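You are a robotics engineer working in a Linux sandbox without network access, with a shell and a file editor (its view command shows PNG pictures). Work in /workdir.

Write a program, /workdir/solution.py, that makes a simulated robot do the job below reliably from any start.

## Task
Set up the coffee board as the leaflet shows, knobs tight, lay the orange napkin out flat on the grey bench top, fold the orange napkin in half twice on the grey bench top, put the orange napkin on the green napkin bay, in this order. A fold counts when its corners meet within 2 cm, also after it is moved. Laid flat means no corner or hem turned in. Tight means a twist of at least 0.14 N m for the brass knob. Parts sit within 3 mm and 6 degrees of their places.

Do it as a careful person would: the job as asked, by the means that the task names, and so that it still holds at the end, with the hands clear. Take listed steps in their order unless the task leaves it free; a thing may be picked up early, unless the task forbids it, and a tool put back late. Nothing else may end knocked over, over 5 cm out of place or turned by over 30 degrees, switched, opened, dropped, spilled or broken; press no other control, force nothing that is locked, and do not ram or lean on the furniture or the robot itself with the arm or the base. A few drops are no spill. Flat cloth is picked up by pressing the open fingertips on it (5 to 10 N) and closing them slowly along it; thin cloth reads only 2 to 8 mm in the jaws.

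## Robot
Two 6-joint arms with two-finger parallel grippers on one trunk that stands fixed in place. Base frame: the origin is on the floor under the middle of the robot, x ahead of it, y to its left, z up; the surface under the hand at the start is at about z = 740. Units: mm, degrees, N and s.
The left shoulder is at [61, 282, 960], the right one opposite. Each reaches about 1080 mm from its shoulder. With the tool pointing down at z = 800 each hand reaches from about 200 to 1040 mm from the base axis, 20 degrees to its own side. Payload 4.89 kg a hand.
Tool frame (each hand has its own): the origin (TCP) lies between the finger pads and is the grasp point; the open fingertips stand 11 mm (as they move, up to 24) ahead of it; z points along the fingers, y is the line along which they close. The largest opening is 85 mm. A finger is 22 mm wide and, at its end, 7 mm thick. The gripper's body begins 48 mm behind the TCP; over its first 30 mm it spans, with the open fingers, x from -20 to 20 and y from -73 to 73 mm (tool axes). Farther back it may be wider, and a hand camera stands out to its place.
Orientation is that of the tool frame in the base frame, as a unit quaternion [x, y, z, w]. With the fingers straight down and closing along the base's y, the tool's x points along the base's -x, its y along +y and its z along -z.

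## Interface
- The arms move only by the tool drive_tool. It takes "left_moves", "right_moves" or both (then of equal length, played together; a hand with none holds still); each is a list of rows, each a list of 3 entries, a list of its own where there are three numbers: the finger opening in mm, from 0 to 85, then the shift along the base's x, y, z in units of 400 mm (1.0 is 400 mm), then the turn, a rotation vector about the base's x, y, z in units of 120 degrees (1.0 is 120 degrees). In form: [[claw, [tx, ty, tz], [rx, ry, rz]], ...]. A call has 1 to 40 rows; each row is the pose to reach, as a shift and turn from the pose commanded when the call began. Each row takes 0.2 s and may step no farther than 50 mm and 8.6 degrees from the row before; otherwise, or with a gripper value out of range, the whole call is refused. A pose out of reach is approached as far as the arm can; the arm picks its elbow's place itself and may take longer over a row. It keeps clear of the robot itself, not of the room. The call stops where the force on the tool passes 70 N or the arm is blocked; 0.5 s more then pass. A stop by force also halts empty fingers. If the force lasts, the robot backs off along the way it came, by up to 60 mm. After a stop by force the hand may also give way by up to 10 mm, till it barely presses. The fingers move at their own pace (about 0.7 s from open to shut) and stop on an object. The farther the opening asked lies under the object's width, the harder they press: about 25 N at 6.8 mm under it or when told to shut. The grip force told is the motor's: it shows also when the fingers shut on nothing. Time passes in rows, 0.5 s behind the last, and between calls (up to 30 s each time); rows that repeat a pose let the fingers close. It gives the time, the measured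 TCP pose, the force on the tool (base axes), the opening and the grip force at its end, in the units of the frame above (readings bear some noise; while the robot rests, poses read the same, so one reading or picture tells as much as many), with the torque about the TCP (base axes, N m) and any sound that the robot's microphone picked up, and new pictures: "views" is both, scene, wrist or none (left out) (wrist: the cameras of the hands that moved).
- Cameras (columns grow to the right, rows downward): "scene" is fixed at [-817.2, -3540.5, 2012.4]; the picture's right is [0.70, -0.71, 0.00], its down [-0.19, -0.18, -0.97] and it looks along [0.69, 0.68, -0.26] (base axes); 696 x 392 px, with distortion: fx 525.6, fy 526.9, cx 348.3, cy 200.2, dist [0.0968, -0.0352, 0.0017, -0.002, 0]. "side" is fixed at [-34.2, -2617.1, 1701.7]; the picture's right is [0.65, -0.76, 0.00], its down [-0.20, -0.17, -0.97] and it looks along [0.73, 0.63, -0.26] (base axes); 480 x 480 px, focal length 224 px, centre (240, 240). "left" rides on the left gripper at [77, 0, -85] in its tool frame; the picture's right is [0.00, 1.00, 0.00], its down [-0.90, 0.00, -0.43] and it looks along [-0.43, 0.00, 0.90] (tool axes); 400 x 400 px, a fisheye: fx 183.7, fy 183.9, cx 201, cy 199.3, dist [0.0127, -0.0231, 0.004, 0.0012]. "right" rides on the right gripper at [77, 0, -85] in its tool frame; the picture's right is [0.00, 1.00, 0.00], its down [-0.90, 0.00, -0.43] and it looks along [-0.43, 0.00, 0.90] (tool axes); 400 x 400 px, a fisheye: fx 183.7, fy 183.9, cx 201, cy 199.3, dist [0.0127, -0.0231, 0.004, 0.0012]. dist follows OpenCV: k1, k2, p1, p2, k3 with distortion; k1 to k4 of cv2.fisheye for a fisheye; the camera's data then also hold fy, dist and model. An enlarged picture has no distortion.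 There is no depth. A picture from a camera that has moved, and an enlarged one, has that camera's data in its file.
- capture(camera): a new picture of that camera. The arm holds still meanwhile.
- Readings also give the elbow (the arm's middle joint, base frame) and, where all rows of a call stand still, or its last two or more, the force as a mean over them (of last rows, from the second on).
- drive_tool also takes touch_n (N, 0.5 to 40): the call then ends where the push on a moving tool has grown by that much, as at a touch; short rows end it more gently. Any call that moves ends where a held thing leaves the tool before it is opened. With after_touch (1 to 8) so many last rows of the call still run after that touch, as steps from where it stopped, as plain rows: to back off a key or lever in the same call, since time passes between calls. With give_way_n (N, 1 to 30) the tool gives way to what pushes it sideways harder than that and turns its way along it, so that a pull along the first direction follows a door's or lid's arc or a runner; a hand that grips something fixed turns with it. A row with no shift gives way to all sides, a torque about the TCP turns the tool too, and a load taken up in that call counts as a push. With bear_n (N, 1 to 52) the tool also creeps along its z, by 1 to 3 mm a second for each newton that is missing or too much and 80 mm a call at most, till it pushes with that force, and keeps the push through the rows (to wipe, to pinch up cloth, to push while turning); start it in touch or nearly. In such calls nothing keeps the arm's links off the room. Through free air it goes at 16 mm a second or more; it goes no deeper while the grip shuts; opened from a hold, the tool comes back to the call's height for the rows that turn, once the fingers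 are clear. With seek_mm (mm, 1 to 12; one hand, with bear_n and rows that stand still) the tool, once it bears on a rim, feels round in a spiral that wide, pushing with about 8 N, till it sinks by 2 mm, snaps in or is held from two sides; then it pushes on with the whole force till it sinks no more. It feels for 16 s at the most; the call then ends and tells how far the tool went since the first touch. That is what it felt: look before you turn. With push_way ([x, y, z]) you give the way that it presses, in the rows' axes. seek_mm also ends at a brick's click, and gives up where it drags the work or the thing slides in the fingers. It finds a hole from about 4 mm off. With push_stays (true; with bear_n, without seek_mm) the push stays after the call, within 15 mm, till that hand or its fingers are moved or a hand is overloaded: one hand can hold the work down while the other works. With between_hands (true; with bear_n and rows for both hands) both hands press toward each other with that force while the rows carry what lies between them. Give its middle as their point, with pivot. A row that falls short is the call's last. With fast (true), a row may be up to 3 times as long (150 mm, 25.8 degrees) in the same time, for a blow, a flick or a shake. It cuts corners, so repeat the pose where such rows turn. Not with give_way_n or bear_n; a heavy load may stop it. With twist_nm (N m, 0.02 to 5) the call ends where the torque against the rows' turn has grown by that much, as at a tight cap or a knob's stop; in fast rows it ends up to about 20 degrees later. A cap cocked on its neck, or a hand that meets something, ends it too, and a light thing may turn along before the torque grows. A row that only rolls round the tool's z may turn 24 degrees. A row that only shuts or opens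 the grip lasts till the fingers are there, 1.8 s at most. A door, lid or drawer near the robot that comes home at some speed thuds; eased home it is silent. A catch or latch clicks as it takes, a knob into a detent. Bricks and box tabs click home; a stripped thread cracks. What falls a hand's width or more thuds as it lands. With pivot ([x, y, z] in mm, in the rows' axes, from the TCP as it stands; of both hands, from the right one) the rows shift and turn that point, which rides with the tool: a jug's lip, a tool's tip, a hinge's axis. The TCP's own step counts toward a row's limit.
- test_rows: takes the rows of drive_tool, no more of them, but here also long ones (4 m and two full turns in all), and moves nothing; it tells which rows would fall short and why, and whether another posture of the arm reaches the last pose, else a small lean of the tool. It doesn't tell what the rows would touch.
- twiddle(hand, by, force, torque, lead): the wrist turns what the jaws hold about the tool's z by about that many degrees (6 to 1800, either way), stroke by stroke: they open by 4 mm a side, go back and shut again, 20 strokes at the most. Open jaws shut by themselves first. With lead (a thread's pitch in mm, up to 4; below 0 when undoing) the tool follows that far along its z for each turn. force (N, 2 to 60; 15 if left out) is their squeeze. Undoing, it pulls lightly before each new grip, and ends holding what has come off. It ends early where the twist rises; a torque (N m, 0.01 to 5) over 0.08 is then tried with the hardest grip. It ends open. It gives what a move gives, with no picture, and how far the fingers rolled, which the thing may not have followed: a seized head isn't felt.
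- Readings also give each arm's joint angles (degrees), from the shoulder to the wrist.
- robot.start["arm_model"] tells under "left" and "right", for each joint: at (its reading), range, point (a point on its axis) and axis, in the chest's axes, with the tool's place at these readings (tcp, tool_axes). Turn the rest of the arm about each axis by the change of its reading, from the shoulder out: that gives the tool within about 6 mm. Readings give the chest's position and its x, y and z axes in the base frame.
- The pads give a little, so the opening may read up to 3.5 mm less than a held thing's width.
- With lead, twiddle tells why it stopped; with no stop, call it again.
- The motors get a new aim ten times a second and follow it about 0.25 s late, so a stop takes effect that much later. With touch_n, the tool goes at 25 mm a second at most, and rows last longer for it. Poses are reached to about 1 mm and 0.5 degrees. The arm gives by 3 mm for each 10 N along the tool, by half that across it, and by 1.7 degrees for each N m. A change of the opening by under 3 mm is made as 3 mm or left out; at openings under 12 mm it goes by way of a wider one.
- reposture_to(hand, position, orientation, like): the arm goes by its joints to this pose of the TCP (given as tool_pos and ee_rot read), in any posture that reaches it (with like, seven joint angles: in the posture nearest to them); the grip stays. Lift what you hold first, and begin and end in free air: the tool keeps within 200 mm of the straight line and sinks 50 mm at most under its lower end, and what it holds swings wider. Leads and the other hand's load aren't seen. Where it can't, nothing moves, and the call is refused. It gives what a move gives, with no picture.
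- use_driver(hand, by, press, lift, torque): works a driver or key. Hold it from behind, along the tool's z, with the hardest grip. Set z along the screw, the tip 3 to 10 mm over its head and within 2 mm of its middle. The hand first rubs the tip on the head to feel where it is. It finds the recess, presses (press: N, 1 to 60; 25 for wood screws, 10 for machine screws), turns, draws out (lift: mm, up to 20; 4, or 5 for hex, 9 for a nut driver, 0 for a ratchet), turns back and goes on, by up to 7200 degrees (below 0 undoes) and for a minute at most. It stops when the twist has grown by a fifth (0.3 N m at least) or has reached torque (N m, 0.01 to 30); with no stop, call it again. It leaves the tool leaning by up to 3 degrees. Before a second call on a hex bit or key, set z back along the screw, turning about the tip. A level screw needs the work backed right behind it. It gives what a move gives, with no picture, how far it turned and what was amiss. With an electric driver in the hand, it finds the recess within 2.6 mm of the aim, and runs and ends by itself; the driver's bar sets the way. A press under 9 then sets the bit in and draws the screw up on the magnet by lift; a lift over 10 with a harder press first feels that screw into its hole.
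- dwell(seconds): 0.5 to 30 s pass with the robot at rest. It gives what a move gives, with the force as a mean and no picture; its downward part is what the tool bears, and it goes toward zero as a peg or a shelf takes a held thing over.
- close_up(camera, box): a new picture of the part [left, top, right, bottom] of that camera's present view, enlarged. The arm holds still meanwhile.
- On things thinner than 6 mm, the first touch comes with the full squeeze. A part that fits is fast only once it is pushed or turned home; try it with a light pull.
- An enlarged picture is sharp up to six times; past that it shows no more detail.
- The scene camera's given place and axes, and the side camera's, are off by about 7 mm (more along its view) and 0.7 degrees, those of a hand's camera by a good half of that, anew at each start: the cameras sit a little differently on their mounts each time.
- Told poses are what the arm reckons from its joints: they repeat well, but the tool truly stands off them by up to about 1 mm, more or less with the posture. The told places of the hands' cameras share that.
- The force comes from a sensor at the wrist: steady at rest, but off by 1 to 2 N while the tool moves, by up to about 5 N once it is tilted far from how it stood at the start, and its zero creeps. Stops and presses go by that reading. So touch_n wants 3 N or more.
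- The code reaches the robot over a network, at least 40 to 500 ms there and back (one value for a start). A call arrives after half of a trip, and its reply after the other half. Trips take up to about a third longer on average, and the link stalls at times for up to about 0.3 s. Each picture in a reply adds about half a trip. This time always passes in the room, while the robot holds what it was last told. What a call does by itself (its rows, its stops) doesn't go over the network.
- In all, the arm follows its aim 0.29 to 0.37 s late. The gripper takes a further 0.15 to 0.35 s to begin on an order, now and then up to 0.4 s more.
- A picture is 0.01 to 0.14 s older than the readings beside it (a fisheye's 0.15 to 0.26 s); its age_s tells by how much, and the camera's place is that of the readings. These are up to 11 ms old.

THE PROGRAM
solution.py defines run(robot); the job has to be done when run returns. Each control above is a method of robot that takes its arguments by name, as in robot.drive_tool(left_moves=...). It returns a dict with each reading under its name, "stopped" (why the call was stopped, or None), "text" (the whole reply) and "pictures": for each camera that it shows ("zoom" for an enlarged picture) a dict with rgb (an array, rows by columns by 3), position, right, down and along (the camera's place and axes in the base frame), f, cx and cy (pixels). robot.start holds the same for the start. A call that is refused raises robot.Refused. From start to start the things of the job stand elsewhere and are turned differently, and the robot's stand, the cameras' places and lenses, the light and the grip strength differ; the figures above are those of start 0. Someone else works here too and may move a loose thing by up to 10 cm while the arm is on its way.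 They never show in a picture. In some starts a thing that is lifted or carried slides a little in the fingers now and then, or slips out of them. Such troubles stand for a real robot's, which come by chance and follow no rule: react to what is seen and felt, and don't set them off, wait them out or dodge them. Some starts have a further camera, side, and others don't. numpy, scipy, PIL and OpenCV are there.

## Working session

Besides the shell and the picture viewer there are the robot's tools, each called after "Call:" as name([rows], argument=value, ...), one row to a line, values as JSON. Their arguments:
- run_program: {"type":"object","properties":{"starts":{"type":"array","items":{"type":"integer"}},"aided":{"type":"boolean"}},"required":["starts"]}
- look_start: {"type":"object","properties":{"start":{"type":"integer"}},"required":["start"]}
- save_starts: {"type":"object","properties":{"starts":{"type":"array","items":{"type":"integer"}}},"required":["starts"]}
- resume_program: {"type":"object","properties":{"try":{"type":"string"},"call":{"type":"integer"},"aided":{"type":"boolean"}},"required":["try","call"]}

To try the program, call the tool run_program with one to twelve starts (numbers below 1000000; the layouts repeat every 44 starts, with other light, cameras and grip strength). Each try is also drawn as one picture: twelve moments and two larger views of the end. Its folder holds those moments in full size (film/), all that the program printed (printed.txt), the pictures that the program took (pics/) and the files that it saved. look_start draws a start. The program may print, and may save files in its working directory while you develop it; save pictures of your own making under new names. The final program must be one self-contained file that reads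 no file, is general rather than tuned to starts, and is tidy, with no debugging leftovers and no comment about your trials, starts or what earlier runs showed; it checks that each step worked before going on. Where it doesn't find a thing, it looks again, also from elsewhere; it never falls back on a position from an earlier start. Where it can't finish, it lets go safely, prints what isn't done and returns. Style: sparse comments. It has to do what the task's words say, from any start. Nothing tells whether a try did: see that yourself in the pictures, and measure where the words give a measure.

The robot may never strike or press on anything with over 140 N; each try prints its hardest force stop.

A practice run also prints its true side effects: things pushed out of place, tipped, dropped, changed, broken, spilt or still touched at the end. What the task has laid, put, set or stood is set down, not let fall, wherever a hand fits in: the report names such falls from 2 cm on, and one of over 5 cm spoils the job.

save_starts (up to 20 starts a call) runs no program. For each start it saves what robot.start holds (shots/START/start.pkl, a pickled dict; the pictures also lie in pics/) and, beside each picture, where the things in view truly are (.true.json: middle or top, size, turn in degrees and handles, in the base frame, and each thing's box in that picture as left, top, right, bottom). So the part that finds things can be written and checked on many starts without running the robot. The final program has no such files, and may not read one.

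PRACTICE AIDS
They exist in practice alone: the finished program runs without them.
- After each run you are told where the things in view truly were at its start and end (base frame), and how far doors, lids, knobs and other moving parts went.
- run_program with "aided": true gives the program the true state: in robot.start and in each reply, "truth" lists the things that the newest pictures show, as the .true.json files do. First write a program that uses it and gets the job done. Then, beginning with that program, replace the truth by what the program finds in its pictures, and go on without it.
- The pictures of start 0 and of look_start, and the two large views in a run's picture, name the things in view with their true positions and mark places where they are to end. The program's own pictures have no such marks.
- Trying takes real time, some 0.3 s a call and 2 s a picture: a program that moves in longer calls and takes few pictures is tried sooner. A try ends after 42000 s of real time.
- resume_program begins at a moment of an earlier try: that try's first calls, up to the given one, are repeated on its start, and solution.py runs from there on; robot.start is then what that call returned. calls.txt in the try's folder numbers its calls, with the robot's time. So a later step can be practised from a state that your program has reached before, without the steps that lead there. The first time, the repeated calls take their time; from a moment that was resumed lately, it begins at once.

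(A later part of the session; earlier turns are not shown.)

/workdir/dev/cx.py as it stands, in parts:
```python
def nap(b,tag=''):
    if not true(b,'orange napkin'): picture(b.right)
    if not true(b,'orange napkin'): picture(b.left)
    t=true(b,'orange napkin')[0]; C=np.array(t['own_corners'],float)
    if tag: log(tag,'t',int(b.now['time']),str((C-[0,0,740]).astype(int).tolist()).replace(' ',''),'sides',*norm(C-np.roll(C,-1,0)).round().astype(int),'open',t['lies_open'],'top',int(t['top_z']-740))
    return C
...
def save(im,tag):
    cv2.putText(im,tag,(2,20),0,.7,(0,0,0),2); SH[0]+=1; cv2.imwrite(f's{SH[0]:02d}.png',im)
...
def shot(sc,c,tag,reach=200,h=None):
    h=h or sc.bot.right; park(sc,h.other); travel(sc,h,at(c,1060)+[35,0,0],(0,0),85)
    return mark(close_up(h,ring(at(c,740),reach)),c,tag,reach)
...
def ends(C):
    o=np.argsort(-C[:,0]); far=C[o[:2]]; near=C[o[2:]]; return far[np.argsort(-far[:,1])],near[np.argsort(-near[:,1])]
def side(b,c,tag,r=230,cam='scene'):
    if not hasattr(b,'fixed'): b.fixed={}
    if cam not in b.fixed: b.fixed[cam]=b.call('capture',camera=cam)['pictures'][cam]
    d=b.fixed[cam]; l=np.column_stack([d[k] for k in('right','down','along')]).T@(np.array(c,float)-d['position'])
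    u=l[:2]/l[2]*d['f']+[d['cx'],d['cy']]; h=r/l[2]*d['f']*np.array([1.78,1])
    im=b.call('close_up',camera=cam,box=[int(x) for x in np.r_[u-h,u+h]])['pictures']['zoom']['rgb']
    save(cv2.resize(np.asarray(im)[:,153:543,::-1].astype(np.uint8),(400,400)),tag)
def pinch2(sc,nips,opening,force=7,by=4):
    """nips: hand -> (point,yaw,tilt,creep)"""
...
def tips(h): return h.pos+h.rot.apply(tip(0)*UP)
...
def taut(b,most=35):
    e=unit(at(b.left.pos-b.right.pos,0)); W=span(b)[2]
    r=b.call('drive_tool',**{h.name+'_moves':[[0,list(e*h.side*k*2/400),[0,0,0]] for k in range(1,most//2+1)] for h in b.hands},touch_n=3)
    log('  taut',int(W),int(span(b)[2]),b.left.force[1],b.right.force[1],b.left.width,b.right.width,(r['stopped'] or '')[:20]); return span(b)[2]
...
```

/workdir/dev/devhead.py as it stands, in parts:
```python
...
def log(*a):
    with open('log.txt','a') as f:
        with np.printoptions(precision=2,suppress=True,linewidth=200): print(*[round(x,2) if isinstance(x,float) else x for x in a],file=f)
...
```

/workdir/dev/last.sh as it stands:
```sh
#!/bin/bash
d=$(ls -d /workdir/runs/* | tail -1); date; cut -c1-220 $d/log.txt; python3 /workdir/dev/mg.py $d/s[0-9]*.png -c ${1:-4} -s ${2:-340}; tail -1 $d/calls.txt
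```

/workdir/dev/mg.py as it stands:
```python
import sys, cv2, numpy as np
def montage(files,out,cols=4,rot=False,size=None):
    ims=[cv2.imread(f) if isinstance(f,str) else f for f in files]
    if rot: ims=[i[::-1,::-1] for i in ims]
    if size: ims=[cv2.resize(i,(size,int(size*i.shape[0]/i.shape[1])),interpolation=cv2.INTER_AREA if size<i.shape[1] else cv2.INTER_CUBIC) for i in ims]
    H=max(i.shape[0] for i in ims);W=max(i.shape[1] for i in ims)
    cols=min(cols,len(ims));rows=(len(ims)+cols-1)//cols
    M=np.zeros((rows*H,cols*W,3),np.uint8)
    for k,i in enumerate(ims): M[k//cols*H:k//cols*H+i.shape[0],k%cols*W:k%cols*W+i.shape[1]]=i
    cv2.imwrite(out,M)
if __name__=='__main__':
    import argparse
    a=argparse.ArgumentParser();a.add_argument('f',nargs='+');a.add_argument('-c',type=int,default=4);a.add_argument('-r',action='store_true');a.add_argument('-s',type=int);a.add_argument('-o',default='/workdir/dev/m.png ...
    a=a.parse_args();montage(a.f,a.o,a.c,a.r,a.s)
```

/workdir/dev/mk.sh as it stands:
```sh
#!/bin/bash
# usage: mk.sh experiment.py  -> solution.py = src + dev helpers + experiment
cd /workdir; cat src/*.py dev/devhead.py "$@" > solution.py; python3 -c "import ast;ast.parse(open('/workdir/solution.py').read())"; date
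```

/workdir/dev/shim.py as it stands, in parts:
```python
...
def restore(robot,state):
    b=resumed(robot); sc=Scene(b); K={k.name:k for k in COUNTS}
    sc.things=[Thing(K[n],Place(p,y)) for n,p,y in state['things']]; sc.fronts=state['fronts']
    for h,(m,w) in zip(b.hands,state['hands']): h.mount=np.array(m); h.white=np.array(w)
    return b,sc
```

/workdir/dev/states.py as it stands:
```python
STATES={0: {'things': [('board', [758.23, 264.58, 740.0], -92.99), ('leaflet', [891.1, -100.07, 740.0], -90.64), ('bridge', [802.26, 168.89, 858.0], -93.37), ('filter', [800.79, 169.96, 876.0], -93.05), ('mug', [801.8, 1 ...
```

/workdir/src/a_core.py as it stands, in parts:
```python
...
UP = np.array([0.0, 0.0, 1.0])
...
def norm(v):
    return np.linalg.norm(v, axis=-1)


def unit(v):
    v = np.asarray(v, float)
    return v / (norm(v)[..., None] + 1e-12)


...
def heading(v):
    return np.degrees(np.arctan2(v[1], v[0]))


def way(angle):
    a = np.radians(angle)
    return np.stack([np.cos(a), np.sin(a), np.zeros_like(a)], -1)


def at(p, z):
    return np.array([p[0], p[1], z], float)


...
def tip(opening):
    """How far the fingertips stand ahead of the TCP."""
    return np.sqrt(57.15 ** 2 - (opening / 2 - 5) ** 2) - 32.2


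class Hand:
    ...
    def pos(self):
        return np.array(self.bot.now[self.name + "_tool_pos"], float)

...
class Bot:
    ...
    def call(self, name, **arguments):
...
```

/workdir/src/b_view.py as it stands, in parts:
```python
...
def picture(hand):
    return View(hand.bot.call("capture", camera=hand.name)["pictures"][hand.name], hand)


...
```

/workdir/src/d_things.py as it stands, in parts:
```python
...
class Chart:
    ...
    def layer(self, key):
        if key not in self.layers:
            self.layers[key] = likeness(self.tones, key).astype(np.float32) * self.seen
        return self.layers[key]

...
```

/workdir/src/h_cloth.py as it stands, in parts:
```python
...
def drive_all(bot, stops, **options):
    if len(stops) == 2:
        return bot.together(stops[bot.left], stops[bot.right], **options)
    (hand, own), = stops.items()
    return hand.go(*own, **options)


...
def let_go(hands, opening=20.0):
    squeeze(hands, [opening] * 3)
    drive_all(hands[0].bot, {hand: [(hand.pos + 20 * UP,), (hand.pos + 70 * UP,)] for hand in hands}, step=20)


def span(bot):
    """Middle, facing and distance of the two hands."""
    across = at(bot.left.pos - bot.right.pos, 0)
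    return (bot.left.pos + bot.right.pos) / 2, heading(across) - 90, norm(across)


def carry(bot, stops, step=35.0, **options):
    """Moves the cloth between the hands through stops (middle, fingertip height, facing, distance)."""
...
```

Call:
resume_program(try="024_start11", call=345, aided=true)

```text
start 11: the program ran to its end; ended at 1201 s after 23 calls; force stops 0; side effects: none; picture: runs/030_start11/film.png
truly, at the start (base frame, mm): coffee board middle [710.0, 403.0, 753.0], turned -92.0 degrees; stand bridge middle [789.0, -297.0, 745.0], turned -67.0 degrees; coffee dripper middle [494.0, 313.0, 771.0], turned 4.0 degrees; stand post middle [875.0, -75.0, 811.0], turned -75.0 degrees; stand post middle [889.0, -129.0, 811.0], turned -75.0 degrees; mesh filter middle [532.0, 417.0, 762.0], turned -110.0 degrees; enamel mug middle [517.0, 558.0, 770.0], turned 144.0 degrees; sugar pot middle [578.0, 654.0, 760.0], turned 146.0 degrees; milk pot middle [482.0, 159.0, 767.0], turned -42.0 degrees; small water glass middle [560.0, 229.0, 771.0], turned -94.0 degrees; sugar pot lid middle [557.0, 745.0, 752.0], turned 114.0 degrees; brass knob middle [766.0, 54.0, 748.0], turned 0.0 degrees; brass knob middle [632.0, -79.0, 748.0], turned -6.0 degrees; orange napkin middle [561.0, -20.0, 757.0], its own corners [[672.0, 48.0, 741.0], [658.0, -9.0, 741.0], [432.0, -57.0, 741.0], [542.0, -39.0, 767.0]], 27% lying open; grey bench top top [780.0, 200.0, 740.0], turned -90.0 degrees; green napkin bay top [714.0, 500.0, 748.0], turned -92.0 degrees
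truly, at the end (base frame, mm): coffee board middle [707.0, 403.0, 753.0], turned -93.0 degrees; stand bridge middle [751.0, 308.0, 863.0], turned 88.0 degrees; coffee dripper middle [751.0, 309.0, 887.0], turned 76.0 degrees; stand post middle [753.0, 366.0, 813.0], turned -3.0 degrees; stand post middle [749.0, 252.0, 813.0], turned -94.0 degrees; mesh filter middle [752.0, 309.0, 898.0], turned -52.0 degrees; enamel mug middle [740.0, 309.0, 778.0], turned -93.0 degrees; sugar pot middle [648.0, 375.0, 768.0], turned 145.0 degrees; milk pot middle [645.0, 310.0, 775.0], turned -14.0 degrees; small water glass middle [642.0, 248.0, 779.0], turned -36.0 degrees; sugar pot lid middle [648.0, 375.0, 793.0], turned 36.0 degrees; brass knob middle [753.0, 366.0, 876.0], turned -11.0 degrees; brass knob middle [749.0, 252.0, 876.0], turned 34.0 degrees; orange napkin middle [582.0, 40.0, 745.0], its own corners [[641.0, 175.0, 741.0], [632.0, 148.0, 745.0], [634.0, -61.0, 752.0], [639.0, -92.0, 749.0]], 46% lying open; grey bench top top [780.0, 200.0, 740.0], turned -90.0 degrees; green napkin bay top [712.0, 501.0, 748.0], turned -93.0 degrees
```

```bash
cd /workdir && dev/last.sh 3 400
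```

```text
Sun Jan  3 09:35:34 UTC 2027
start t 1150 [[463,139,1],[708,107,19],[699,-143,12],[469,-119,1]] sides 248 250 232 258 open 0.89 top 21
  pinch dt 6.8 [7.2, 2.0] [2.0, 2.0] [[0.7, 2.5, 6.0], [1.5, 0.0, 6.3]] [[0.1, 0.3, -0.9], [-0.6, 0.8, -0.3]] None
    (22, 6, 38, 1.0, 0) corner rel [-18.  13.  -5.] [-7.  1. -1.] W 167
  taut 168 184 -1.9 3.4 2.0 2.0 stopped in row 7 (le
hang t 1175 [[675,164,71],[698,114,255],[687,-81,259],[651,-93,42]] sides 192 195 220 260 open 0.2 top 278
half t 1180 [[626,173,1],[572,114,105],[563,-81,110],[644,-94,8]] sides 131 195 131 268 open 0.44 top 128
placed t 1185 [[640,176,1],[634,144,3],[638,-51,5],[639,-91,9]] sides 33 195 40 267 open 0.46 top 25
fold1 t 1199 [[641,175,1],[632,148,5],[634,-61,12],[639,-92,9]] sides 29 209 32 267 open 0.46 top 26
368 1200.0 s close_up
```

View /workdir/dev/m.png

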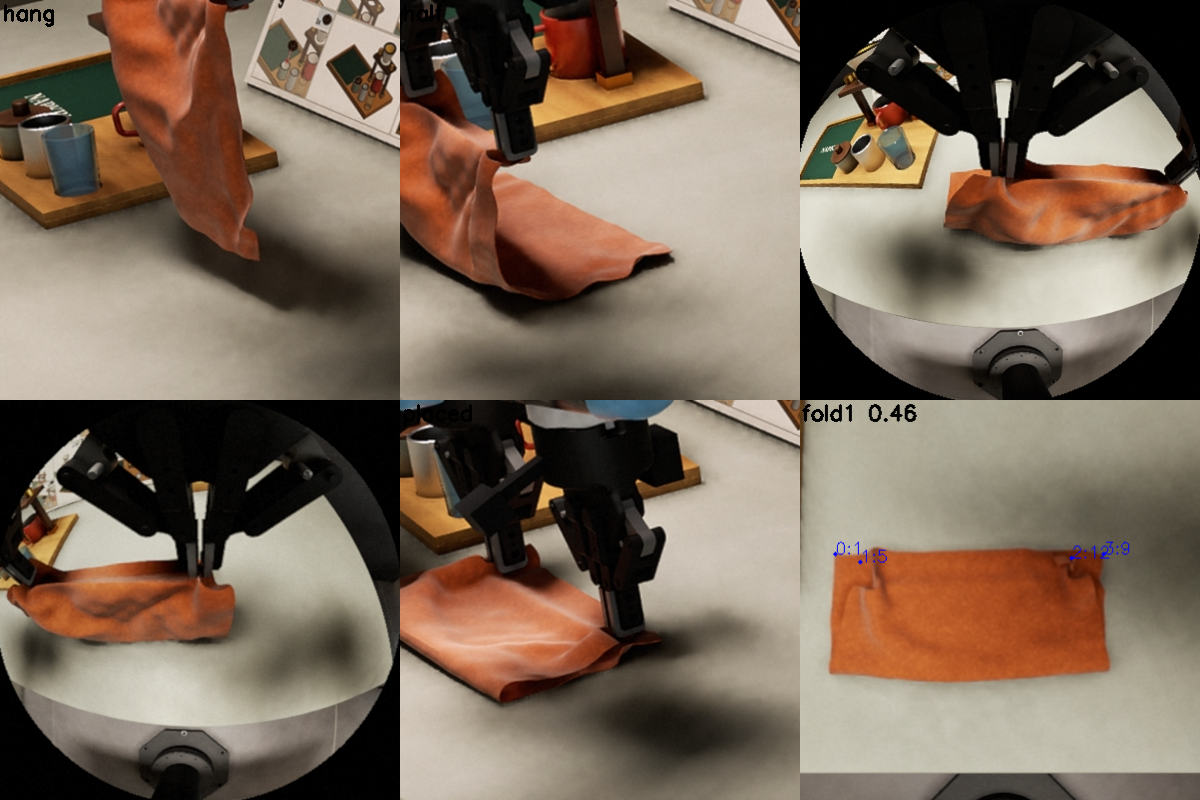

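```bash
cd /workdir
cat >> dev/cx.py <<'E'
def unpinch(b,creeps,op,force,by=4):
    ws=[0]*3+[12]*2+list(np.arange(12+by,op+1,by)); ws+=[ws[-1]]*2
    r=b.call('drive_tool',**{h.name+'_moves':[[float(w),list(np.array(c,float)*w/op/400),[0,0,0]] for w in ws] for h,c in creeps.items()},bear_n=force)
    for h in creeps: h.claw=float(ws[-1])
    log('  unpinch',op,force,[(h.force,(h.pos[2]-tip(op)-740).round(1)) for h in creeps],r['stopped']); nap(b,'  pressed')
    drive_all(b,{h:[(h.pos+12*UP,),(h.pos+60*UP,)] for h in creeps},step=10)
E
sed -n '360,368p' runs/030*/calls.txt
cat > dev/c7.py <<'E'
def run(robot):
    b,sc=restore(robot,STATES[11]); L,R=b.hands; X=425; yc=10; c=np.array([X+170,yc,740.])
    C=nap(b,'start'); e=unit(at(L.pos-R.pos,0))
    unpinch(b,{h:e*h.side*18 for h in b.hands},40,3); side(b,(600,yc,790),'out',150); shot(sc,c,'fold1')
E
dev/mk.sh dev/shim.py dev/states.py dev/cx.py dev/c7.py
```

```text
360 1181.8 s capture
361 1182.6 s capture
362 1185.9 s drive_tool
363 1186.4 s close_up
364 1189.9 s drive_tool
365 1191.8 s drive_tool
366 1196.5 s drive_tool
367 1199.5 s drive_tool
368 1200.0 s close_up
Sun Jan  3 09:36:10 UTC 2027
```

Call:
resume_program(try="030_start11", call=362, aided=true)

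```text
start 11: the program ran to its end; ended at 1204 s after 9 calls; force stops 0; side effects: none; picture: runs/031_start11/film.png
truly, at the start (base frame, mm): coffee board middle [710.0, 403.0, 753.0], turned -92.0 degrees; stand bridge middle [789.0, -297.0, 745.0], turned -67.0 degrees; coffee dripper middle [494.0, 313.0, 771.0], turned 4.0 degrees; stand post middle [875.0, -75.0, 811.0], turned -75.0 degrees; stand post middle [889.0, -129.0, 811.0], turned -75.0 degrees; mesh filter middle [532.0, 417.0, 762.0], turned -110.0 degrees; enamel mug middle [517.0, 558.0, 770.0], turned 144.0 degrees; sugar pot middle [578.0, 654.0, 760.0], turned 146.0 degrees; milk pot middle [482.0, 159.0, 767.0], turned -42.0 degrees; small water glass middle [560.0, 229.0, 771.0], turned -94.0 degrees; sugar pot lid middle [557.0, 745.0, 752.0], turned 114.0 degrees; brass knob middle [766.0, 54.0, 748.0], turned 0.0 degrees; brass knob middle [632.0, -79.0, 748.0], turned -6.0 degrees; orange napkin middle [561.0, -20.0, 757.0], its own corners [[672.0, 48.0, 741.0], [658.0, -9.0, 741.0], [432.0, -57.0, 741.0], [542.0, -39.0, 767.0]], 27% lying open; grey bench top top [780.0, 200.0, 740.0], turned -90.0 degrees; green napkin bay top [714.0, 500.0, 748.0], turned -92.0 degrees
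truly, at the end (base frame, mm): coffee board middle [707.0, 403.0, 753.0], turned -93.0 degrees; stand bridge middle [751.0, 308.0, 863.0], turned 88.0 degrees; coffee dripper middle [751.0, 309.0, 887.0], turned 76.0 degrees; stand post middle [753.0, 366.0, 813.0], turned -3.0 degrees; stand post middle [749.0, 252.0, 813.0], turned -94.0 degrees; mesh filter middle [752.0, 309.0, 898.0], turned -52.0 degrees; enamel mug middle [740.0, 309.0, 778.0], turned -93.0 degrees; sugar pot middle [648.0, 375.0, 768.0], turned 145.0 degrees; milk pot middle [645.0, 310.0, 775.0], turned -14.0 degrees; small water glass middle [642.0, 248.0, 779.0], turned -36.0 degrees; sugar pot lid middle [648.0, 375.0, 793.0], turned 36.0 degrees; brass knob middle [749.0, 252.0, 876.0], turned 34.0 degrees; orange napkin middle [586.0, 28.0, 745.0], its own corners [[648.0, 157.0, 741.0], [622.0, 148.0, 746.0], [640.0, -90.0, 744.0], [643.0, -113.0, 741.0]], 46% lying open; grey bench top top [780.0, 200.0, 740.0], turned -90.0 degrees; green napkin bay top [712.0, 501.0, 748.0], turned -93.0 degrees; post holder middle [882.0, -102.0, 752.0], turned -75.0 degrees
```

```bash
cd /workdir && dev/last.sh 3 400
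```

```text
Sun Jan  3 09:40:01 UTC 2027
start t 1185 [[640,176,1],[634,144,3],[638,-51,5],[639,-91,8]] sides 33 195 40 267 open 0.46 top 25
  unpinch 40 3 [(array([ 0.8, -0.6,  2.4]), np.float64(1.4)), (array([-0.4,  1.4,  3.4]), np.float64(1.4))] None
  pressed t 1191 [[647,157,1],[622,146,4],[640,-89,1],[643,-117,1]] sides 27 236 28 274 open 0.45 top 24
fold1 t 1203 [[648,157,1],[622,148,6],[640,-90,4],[643,-113,1]] sides 28 239 23 270 open 0.46 top 23
371 1203.5 s close_up
```

View /workdir/dev/m.png

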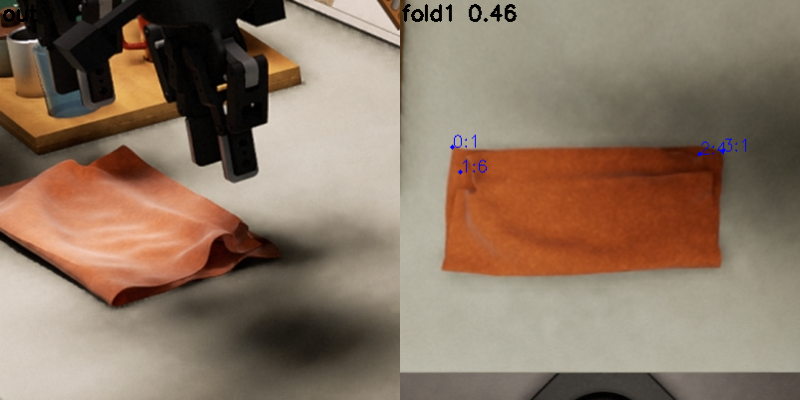

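```bash
cd /workdir
cat >> dev/cx.py <<'E'
def sidehem(sc,C,pair,al,ins,op,force=7):
    L,R=sc.bot.hands; e=unit(at(pair[0]-pair[1],0)); n=np.cross(e,UP); n=n*np.sign(n@(C.mean(0)-pair[0]))
    N={h:(p-h.side*e*ins+n*al,heading(e)-90+h.side*90,0,n*op/2) for h,p in zip((L,R),pair)}
    got=pinch2(sc,N,op,force); C=nap(sc.bot)
    log('   side',(al,ins,op),'corner rel',*[(np.array([n,h.side*e,UP])@(C[norm(C-h.pos).argmin()]-tips(h))).round() for h in (L,R)],'W',int(span(sc.bot)[2]))
    return len(got)==2
E
cat > dev/c7.py <<'E'
def run(robot):
    b,sc=restore(robot,STATES[11]); L,R=b.hands; X=425; yc=10; c=np.array([X+170,yc,740.])
    C=nap(b,'start'); far,near=ends(C)
    if not sidehem(sc,C,far,22,10,38): return
    m,fa,W=span(b); carry(b,[(m-[30,0,0],60,fa,W)]); W=taut(b)-4
    H=X+200
    carry(b,[(m-[90,0,0],170,fa/2,W),([H+15,yc],270,0,W),([H+15,yc],270,0,W)]); nap(b,'hang'); side(b,(620,yc,870),'hang',170)
    carry(b,[([H+15,yc],245,0,W),([H-100,yc],110,0,W),([H-100,yc],110,0,W)],step=25); C=nap(b,'half'); side(b,(580,yc,800),'half',150)
    for h in b.hands: save(picture(h).rgb[::-1,::-1,::-1].astype(np.uint8).copy(),'hand')
    low=C[np.argsort(C[:,2])[:2]]; low=low[np.argsort(-low[:,1])]; top=C[np.argsort(C[:,2])[2:]]
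    fb=heading(low[0]-low[1])-90; g=low.mean(0)-8*way(fb)
    carry(b,[(g-50*way(fb),70,fb,W),(g+4*way(fb),22,fb,W),(g,6,fb,W)],step=20); nap(b,'placed'); side(b,(600,yc,790),'placed',150)
    let_go(b.hands,20); side(b,(600,yc,790),'out',150); shot(sc,c,'fold1')
E
dev/mk.sh dev/shim.py dev/states.py dev/cx.py dev/c7.py
```

```text
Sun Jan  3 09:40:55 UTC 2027
```

Call:
resume_program(try="024_start11", call=345, aided=true)

```text
start 11: the program ran to its end; ended at 1202 s after 24 calls; force stops 0; side effects: none; picture: runs/032_start11/film.png
truly, at the start (base frame, mm): coffee board middle [710.0, 403.0, 753.0], turned -92.0 degrees; stand bridge middle [789.0, -297.0, 745.0], turned -67.0 degrees; coffee dripper middle [494.0, 313.0, 771.0], turned 4.0 degrees; stand post middle [875.0, -75.0, 811.0], turned -75.0 degrees; stand post middle [889.0, -129.0, 811.0], turned -75.0 degrees; mesh filter middle [532.0, 417.0, 762.0], turned -110.0 degrees; enamel mug middle [517.0, 558.0, 770.0], turned 144.0 degrees; sugar pot middle [578.0, 654.0, 760.0], turned 146.0 degrees; milk pot middle [482.0, 159.0, 767.0], turned -42.0 degrees; small water glass middle [560.0, 229.0, 771.0], turned -94.0 degrees; sugar pot lid middle [557.0, 745.0, 752.0], turned 114.0 degrees; brass knob middle [766.0, 54.0, 748.0], turned 0.0 degrees; brass knob middle [632.0, -79.0, 748.0], turned -6.0 degrees; orange napkin middle [561.0, -20.0, 757.0], its own corners [[672.0, 48.0, 741.0], [658.0, -9.0, 741.0], [432.0, -57.0, 741.0], [542.0, -39.0, 767.0]], 27% lying open; grey bench top top [780.0, 200.0, 740.0], turned -90.0 degrees; green napkin bay top [714.0, 500.0, 748.0], turned -92.0 degrees
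truly, at the end (base frame, mm): coffee board middle [707.0, 403.0, 753.0], turned -93.0 degrees; stand bridge middle [751.0, 308.0, 863.0], turned 88.0 degrees; coffee dripper middle [751.0, 309.0, 887.0], turned 76.0 degrees; stand post middle [753.0, 366.0, 813.0], turned -3.0 degrees; stand post middle [749.0, 252.0, 813.0], turned -94.0 degrees; mesh filter middle [752.0, 309.0, 898.0], turned -52.0 degrees; enamel mug middle [740.0, 309.0, 778.0], turned -93.0 degrees; sugar pot middle [648.0, 375.0, 768.0], turned 145.0 degrees; milk pot middle [645.0, 310.0, 775.0], turned -14.0 degrees; small water glass middle [642.0, 248.0, 779.0], turned -36.0 degrees; sugar pot lid middle [648.0, 375.0, 793.0], turned 36.0 degrees; brass knob middle [749.0, 252.0, 876.0], turned 34.0 degrees; orange napkin middle [576.0, 48.0, 744.0], its own corners [[635.0, 180.0, 741.0], [624.0, 172.0, 743.0], [639.0, -88.0, 741.0], [624.0, -88.0, 741.0]], 46% lying open; grey bench top top [780.0, 200.0, 740.0], turned -90.0 degrees; green napkin bay top [712.0, 501.0, 748.0], turned -93.0 degrees; post holder middle [882.0, -102.0, 752.0], turned -75.0 degrees
```

```bash
cd /workdir && dev/last.sh 4 380
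```

```text
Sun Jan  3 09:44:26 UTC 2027
start t 1150 [[463,139,1],[708,107,19],[699,-143,12],[469,-119,1]] sides 248 250 232 258 open 0.89 top 21
  pinch dt 6.3 [2.0, 2.0] [2.0, 2.0] [[1.4, 1.0, 7.6], [1.4, 1.4, 6.2]] [[-0.1, 0.3, -0.7], [0.2, 0.6, 0.6]] None
   side (22, 10, 38) corner rel [-13.  12.  -5.] [-13.  10.  -7.] W 230
  taut 230 245 -1.8 2.8 2.0 2.0 stopped in row 6 (le
hang t 1176 [[629,171,57],[653,143,265],[651,-120,260],[627,-93,44]] sides 211 263 219 264 open 0.13 top 290
half t 1181 [[617,173,1],[538,143,106],[536,-120,101],[629,-93,5]] sides 135 263 136 266 open 0.45 top 130
placed t 1186 [[635,180,1],[622,173,3],[634,-90,1],[624,-87,1]] sides 15 263 10 267 open 0.44 top 25
fold1 t 1200 [[635,180,1],[624,172,3],[639,-88,1],[624,-88,1]] sides 14 260 15 268 open 0.46 top 24
369 1201.3 s close_up
```

View /workdir/dev/m.png

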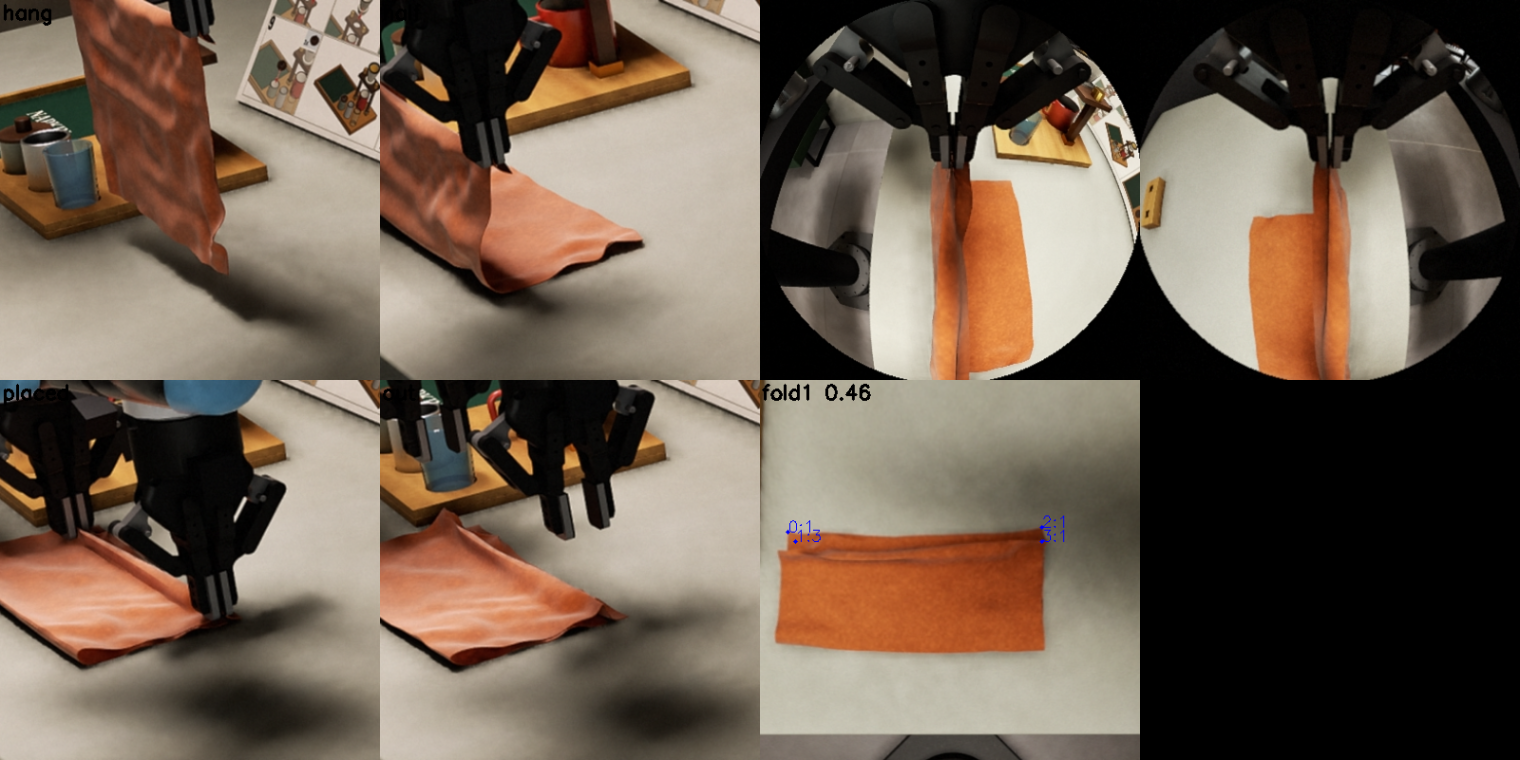

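```bash
cd /workdir; ls; wc -l src/* dev/*.py; ls runs 2>/dev/null | tail -5
```

```text
dev
pics
runs
shots
solution.py
src
start0
   218 src/a_core.py
   158 src/b_view.py
   157 src/c_fit.py
   147 src/d_things.py
   200 src/e_scene.py
    95 src/f_moves.py
   354 src/g_board.py
    84 src/h_cloth.py
    22 dev/c1.py
    61 dev/c2.py
    17 dev/c3.py
    25 dev/c4.py
    17 dev/c5.py
    29 dev/c6.py
    13 dev/c7.py
    24 dev/cam.py
    55 dev/cl.py
    39 dev/col.py
    97 dev/cx.py
    36 dev/devhead.py
     2 dev/ed.py
    47 dev/g1.py
    14 dev/g2.py
    28 dev/lay.py
    15 dev/leaf.py
    85 dev/lib.py
    19 dev/mb.py
    14 dev/mg.py
     6 dev/mont.py
    31 dev/mp.py
    20 dev/naps.py
    17 dev/ov.py
    24 dev/reach.py
    12 dev/s1.py
    19 dev/shim.py
     1 dev/states.py
    22 dev/t1.py
    16 dev/t2.py
    10 dev/t3.py
    31 dev/td.py
    14 dev/tl.py
    20 dev/x0.py
     1 dev/x1.py
    22 dev/xb.py
  2338 total
028_start11
029_start11
030_start11
031_start11
032_start11
```

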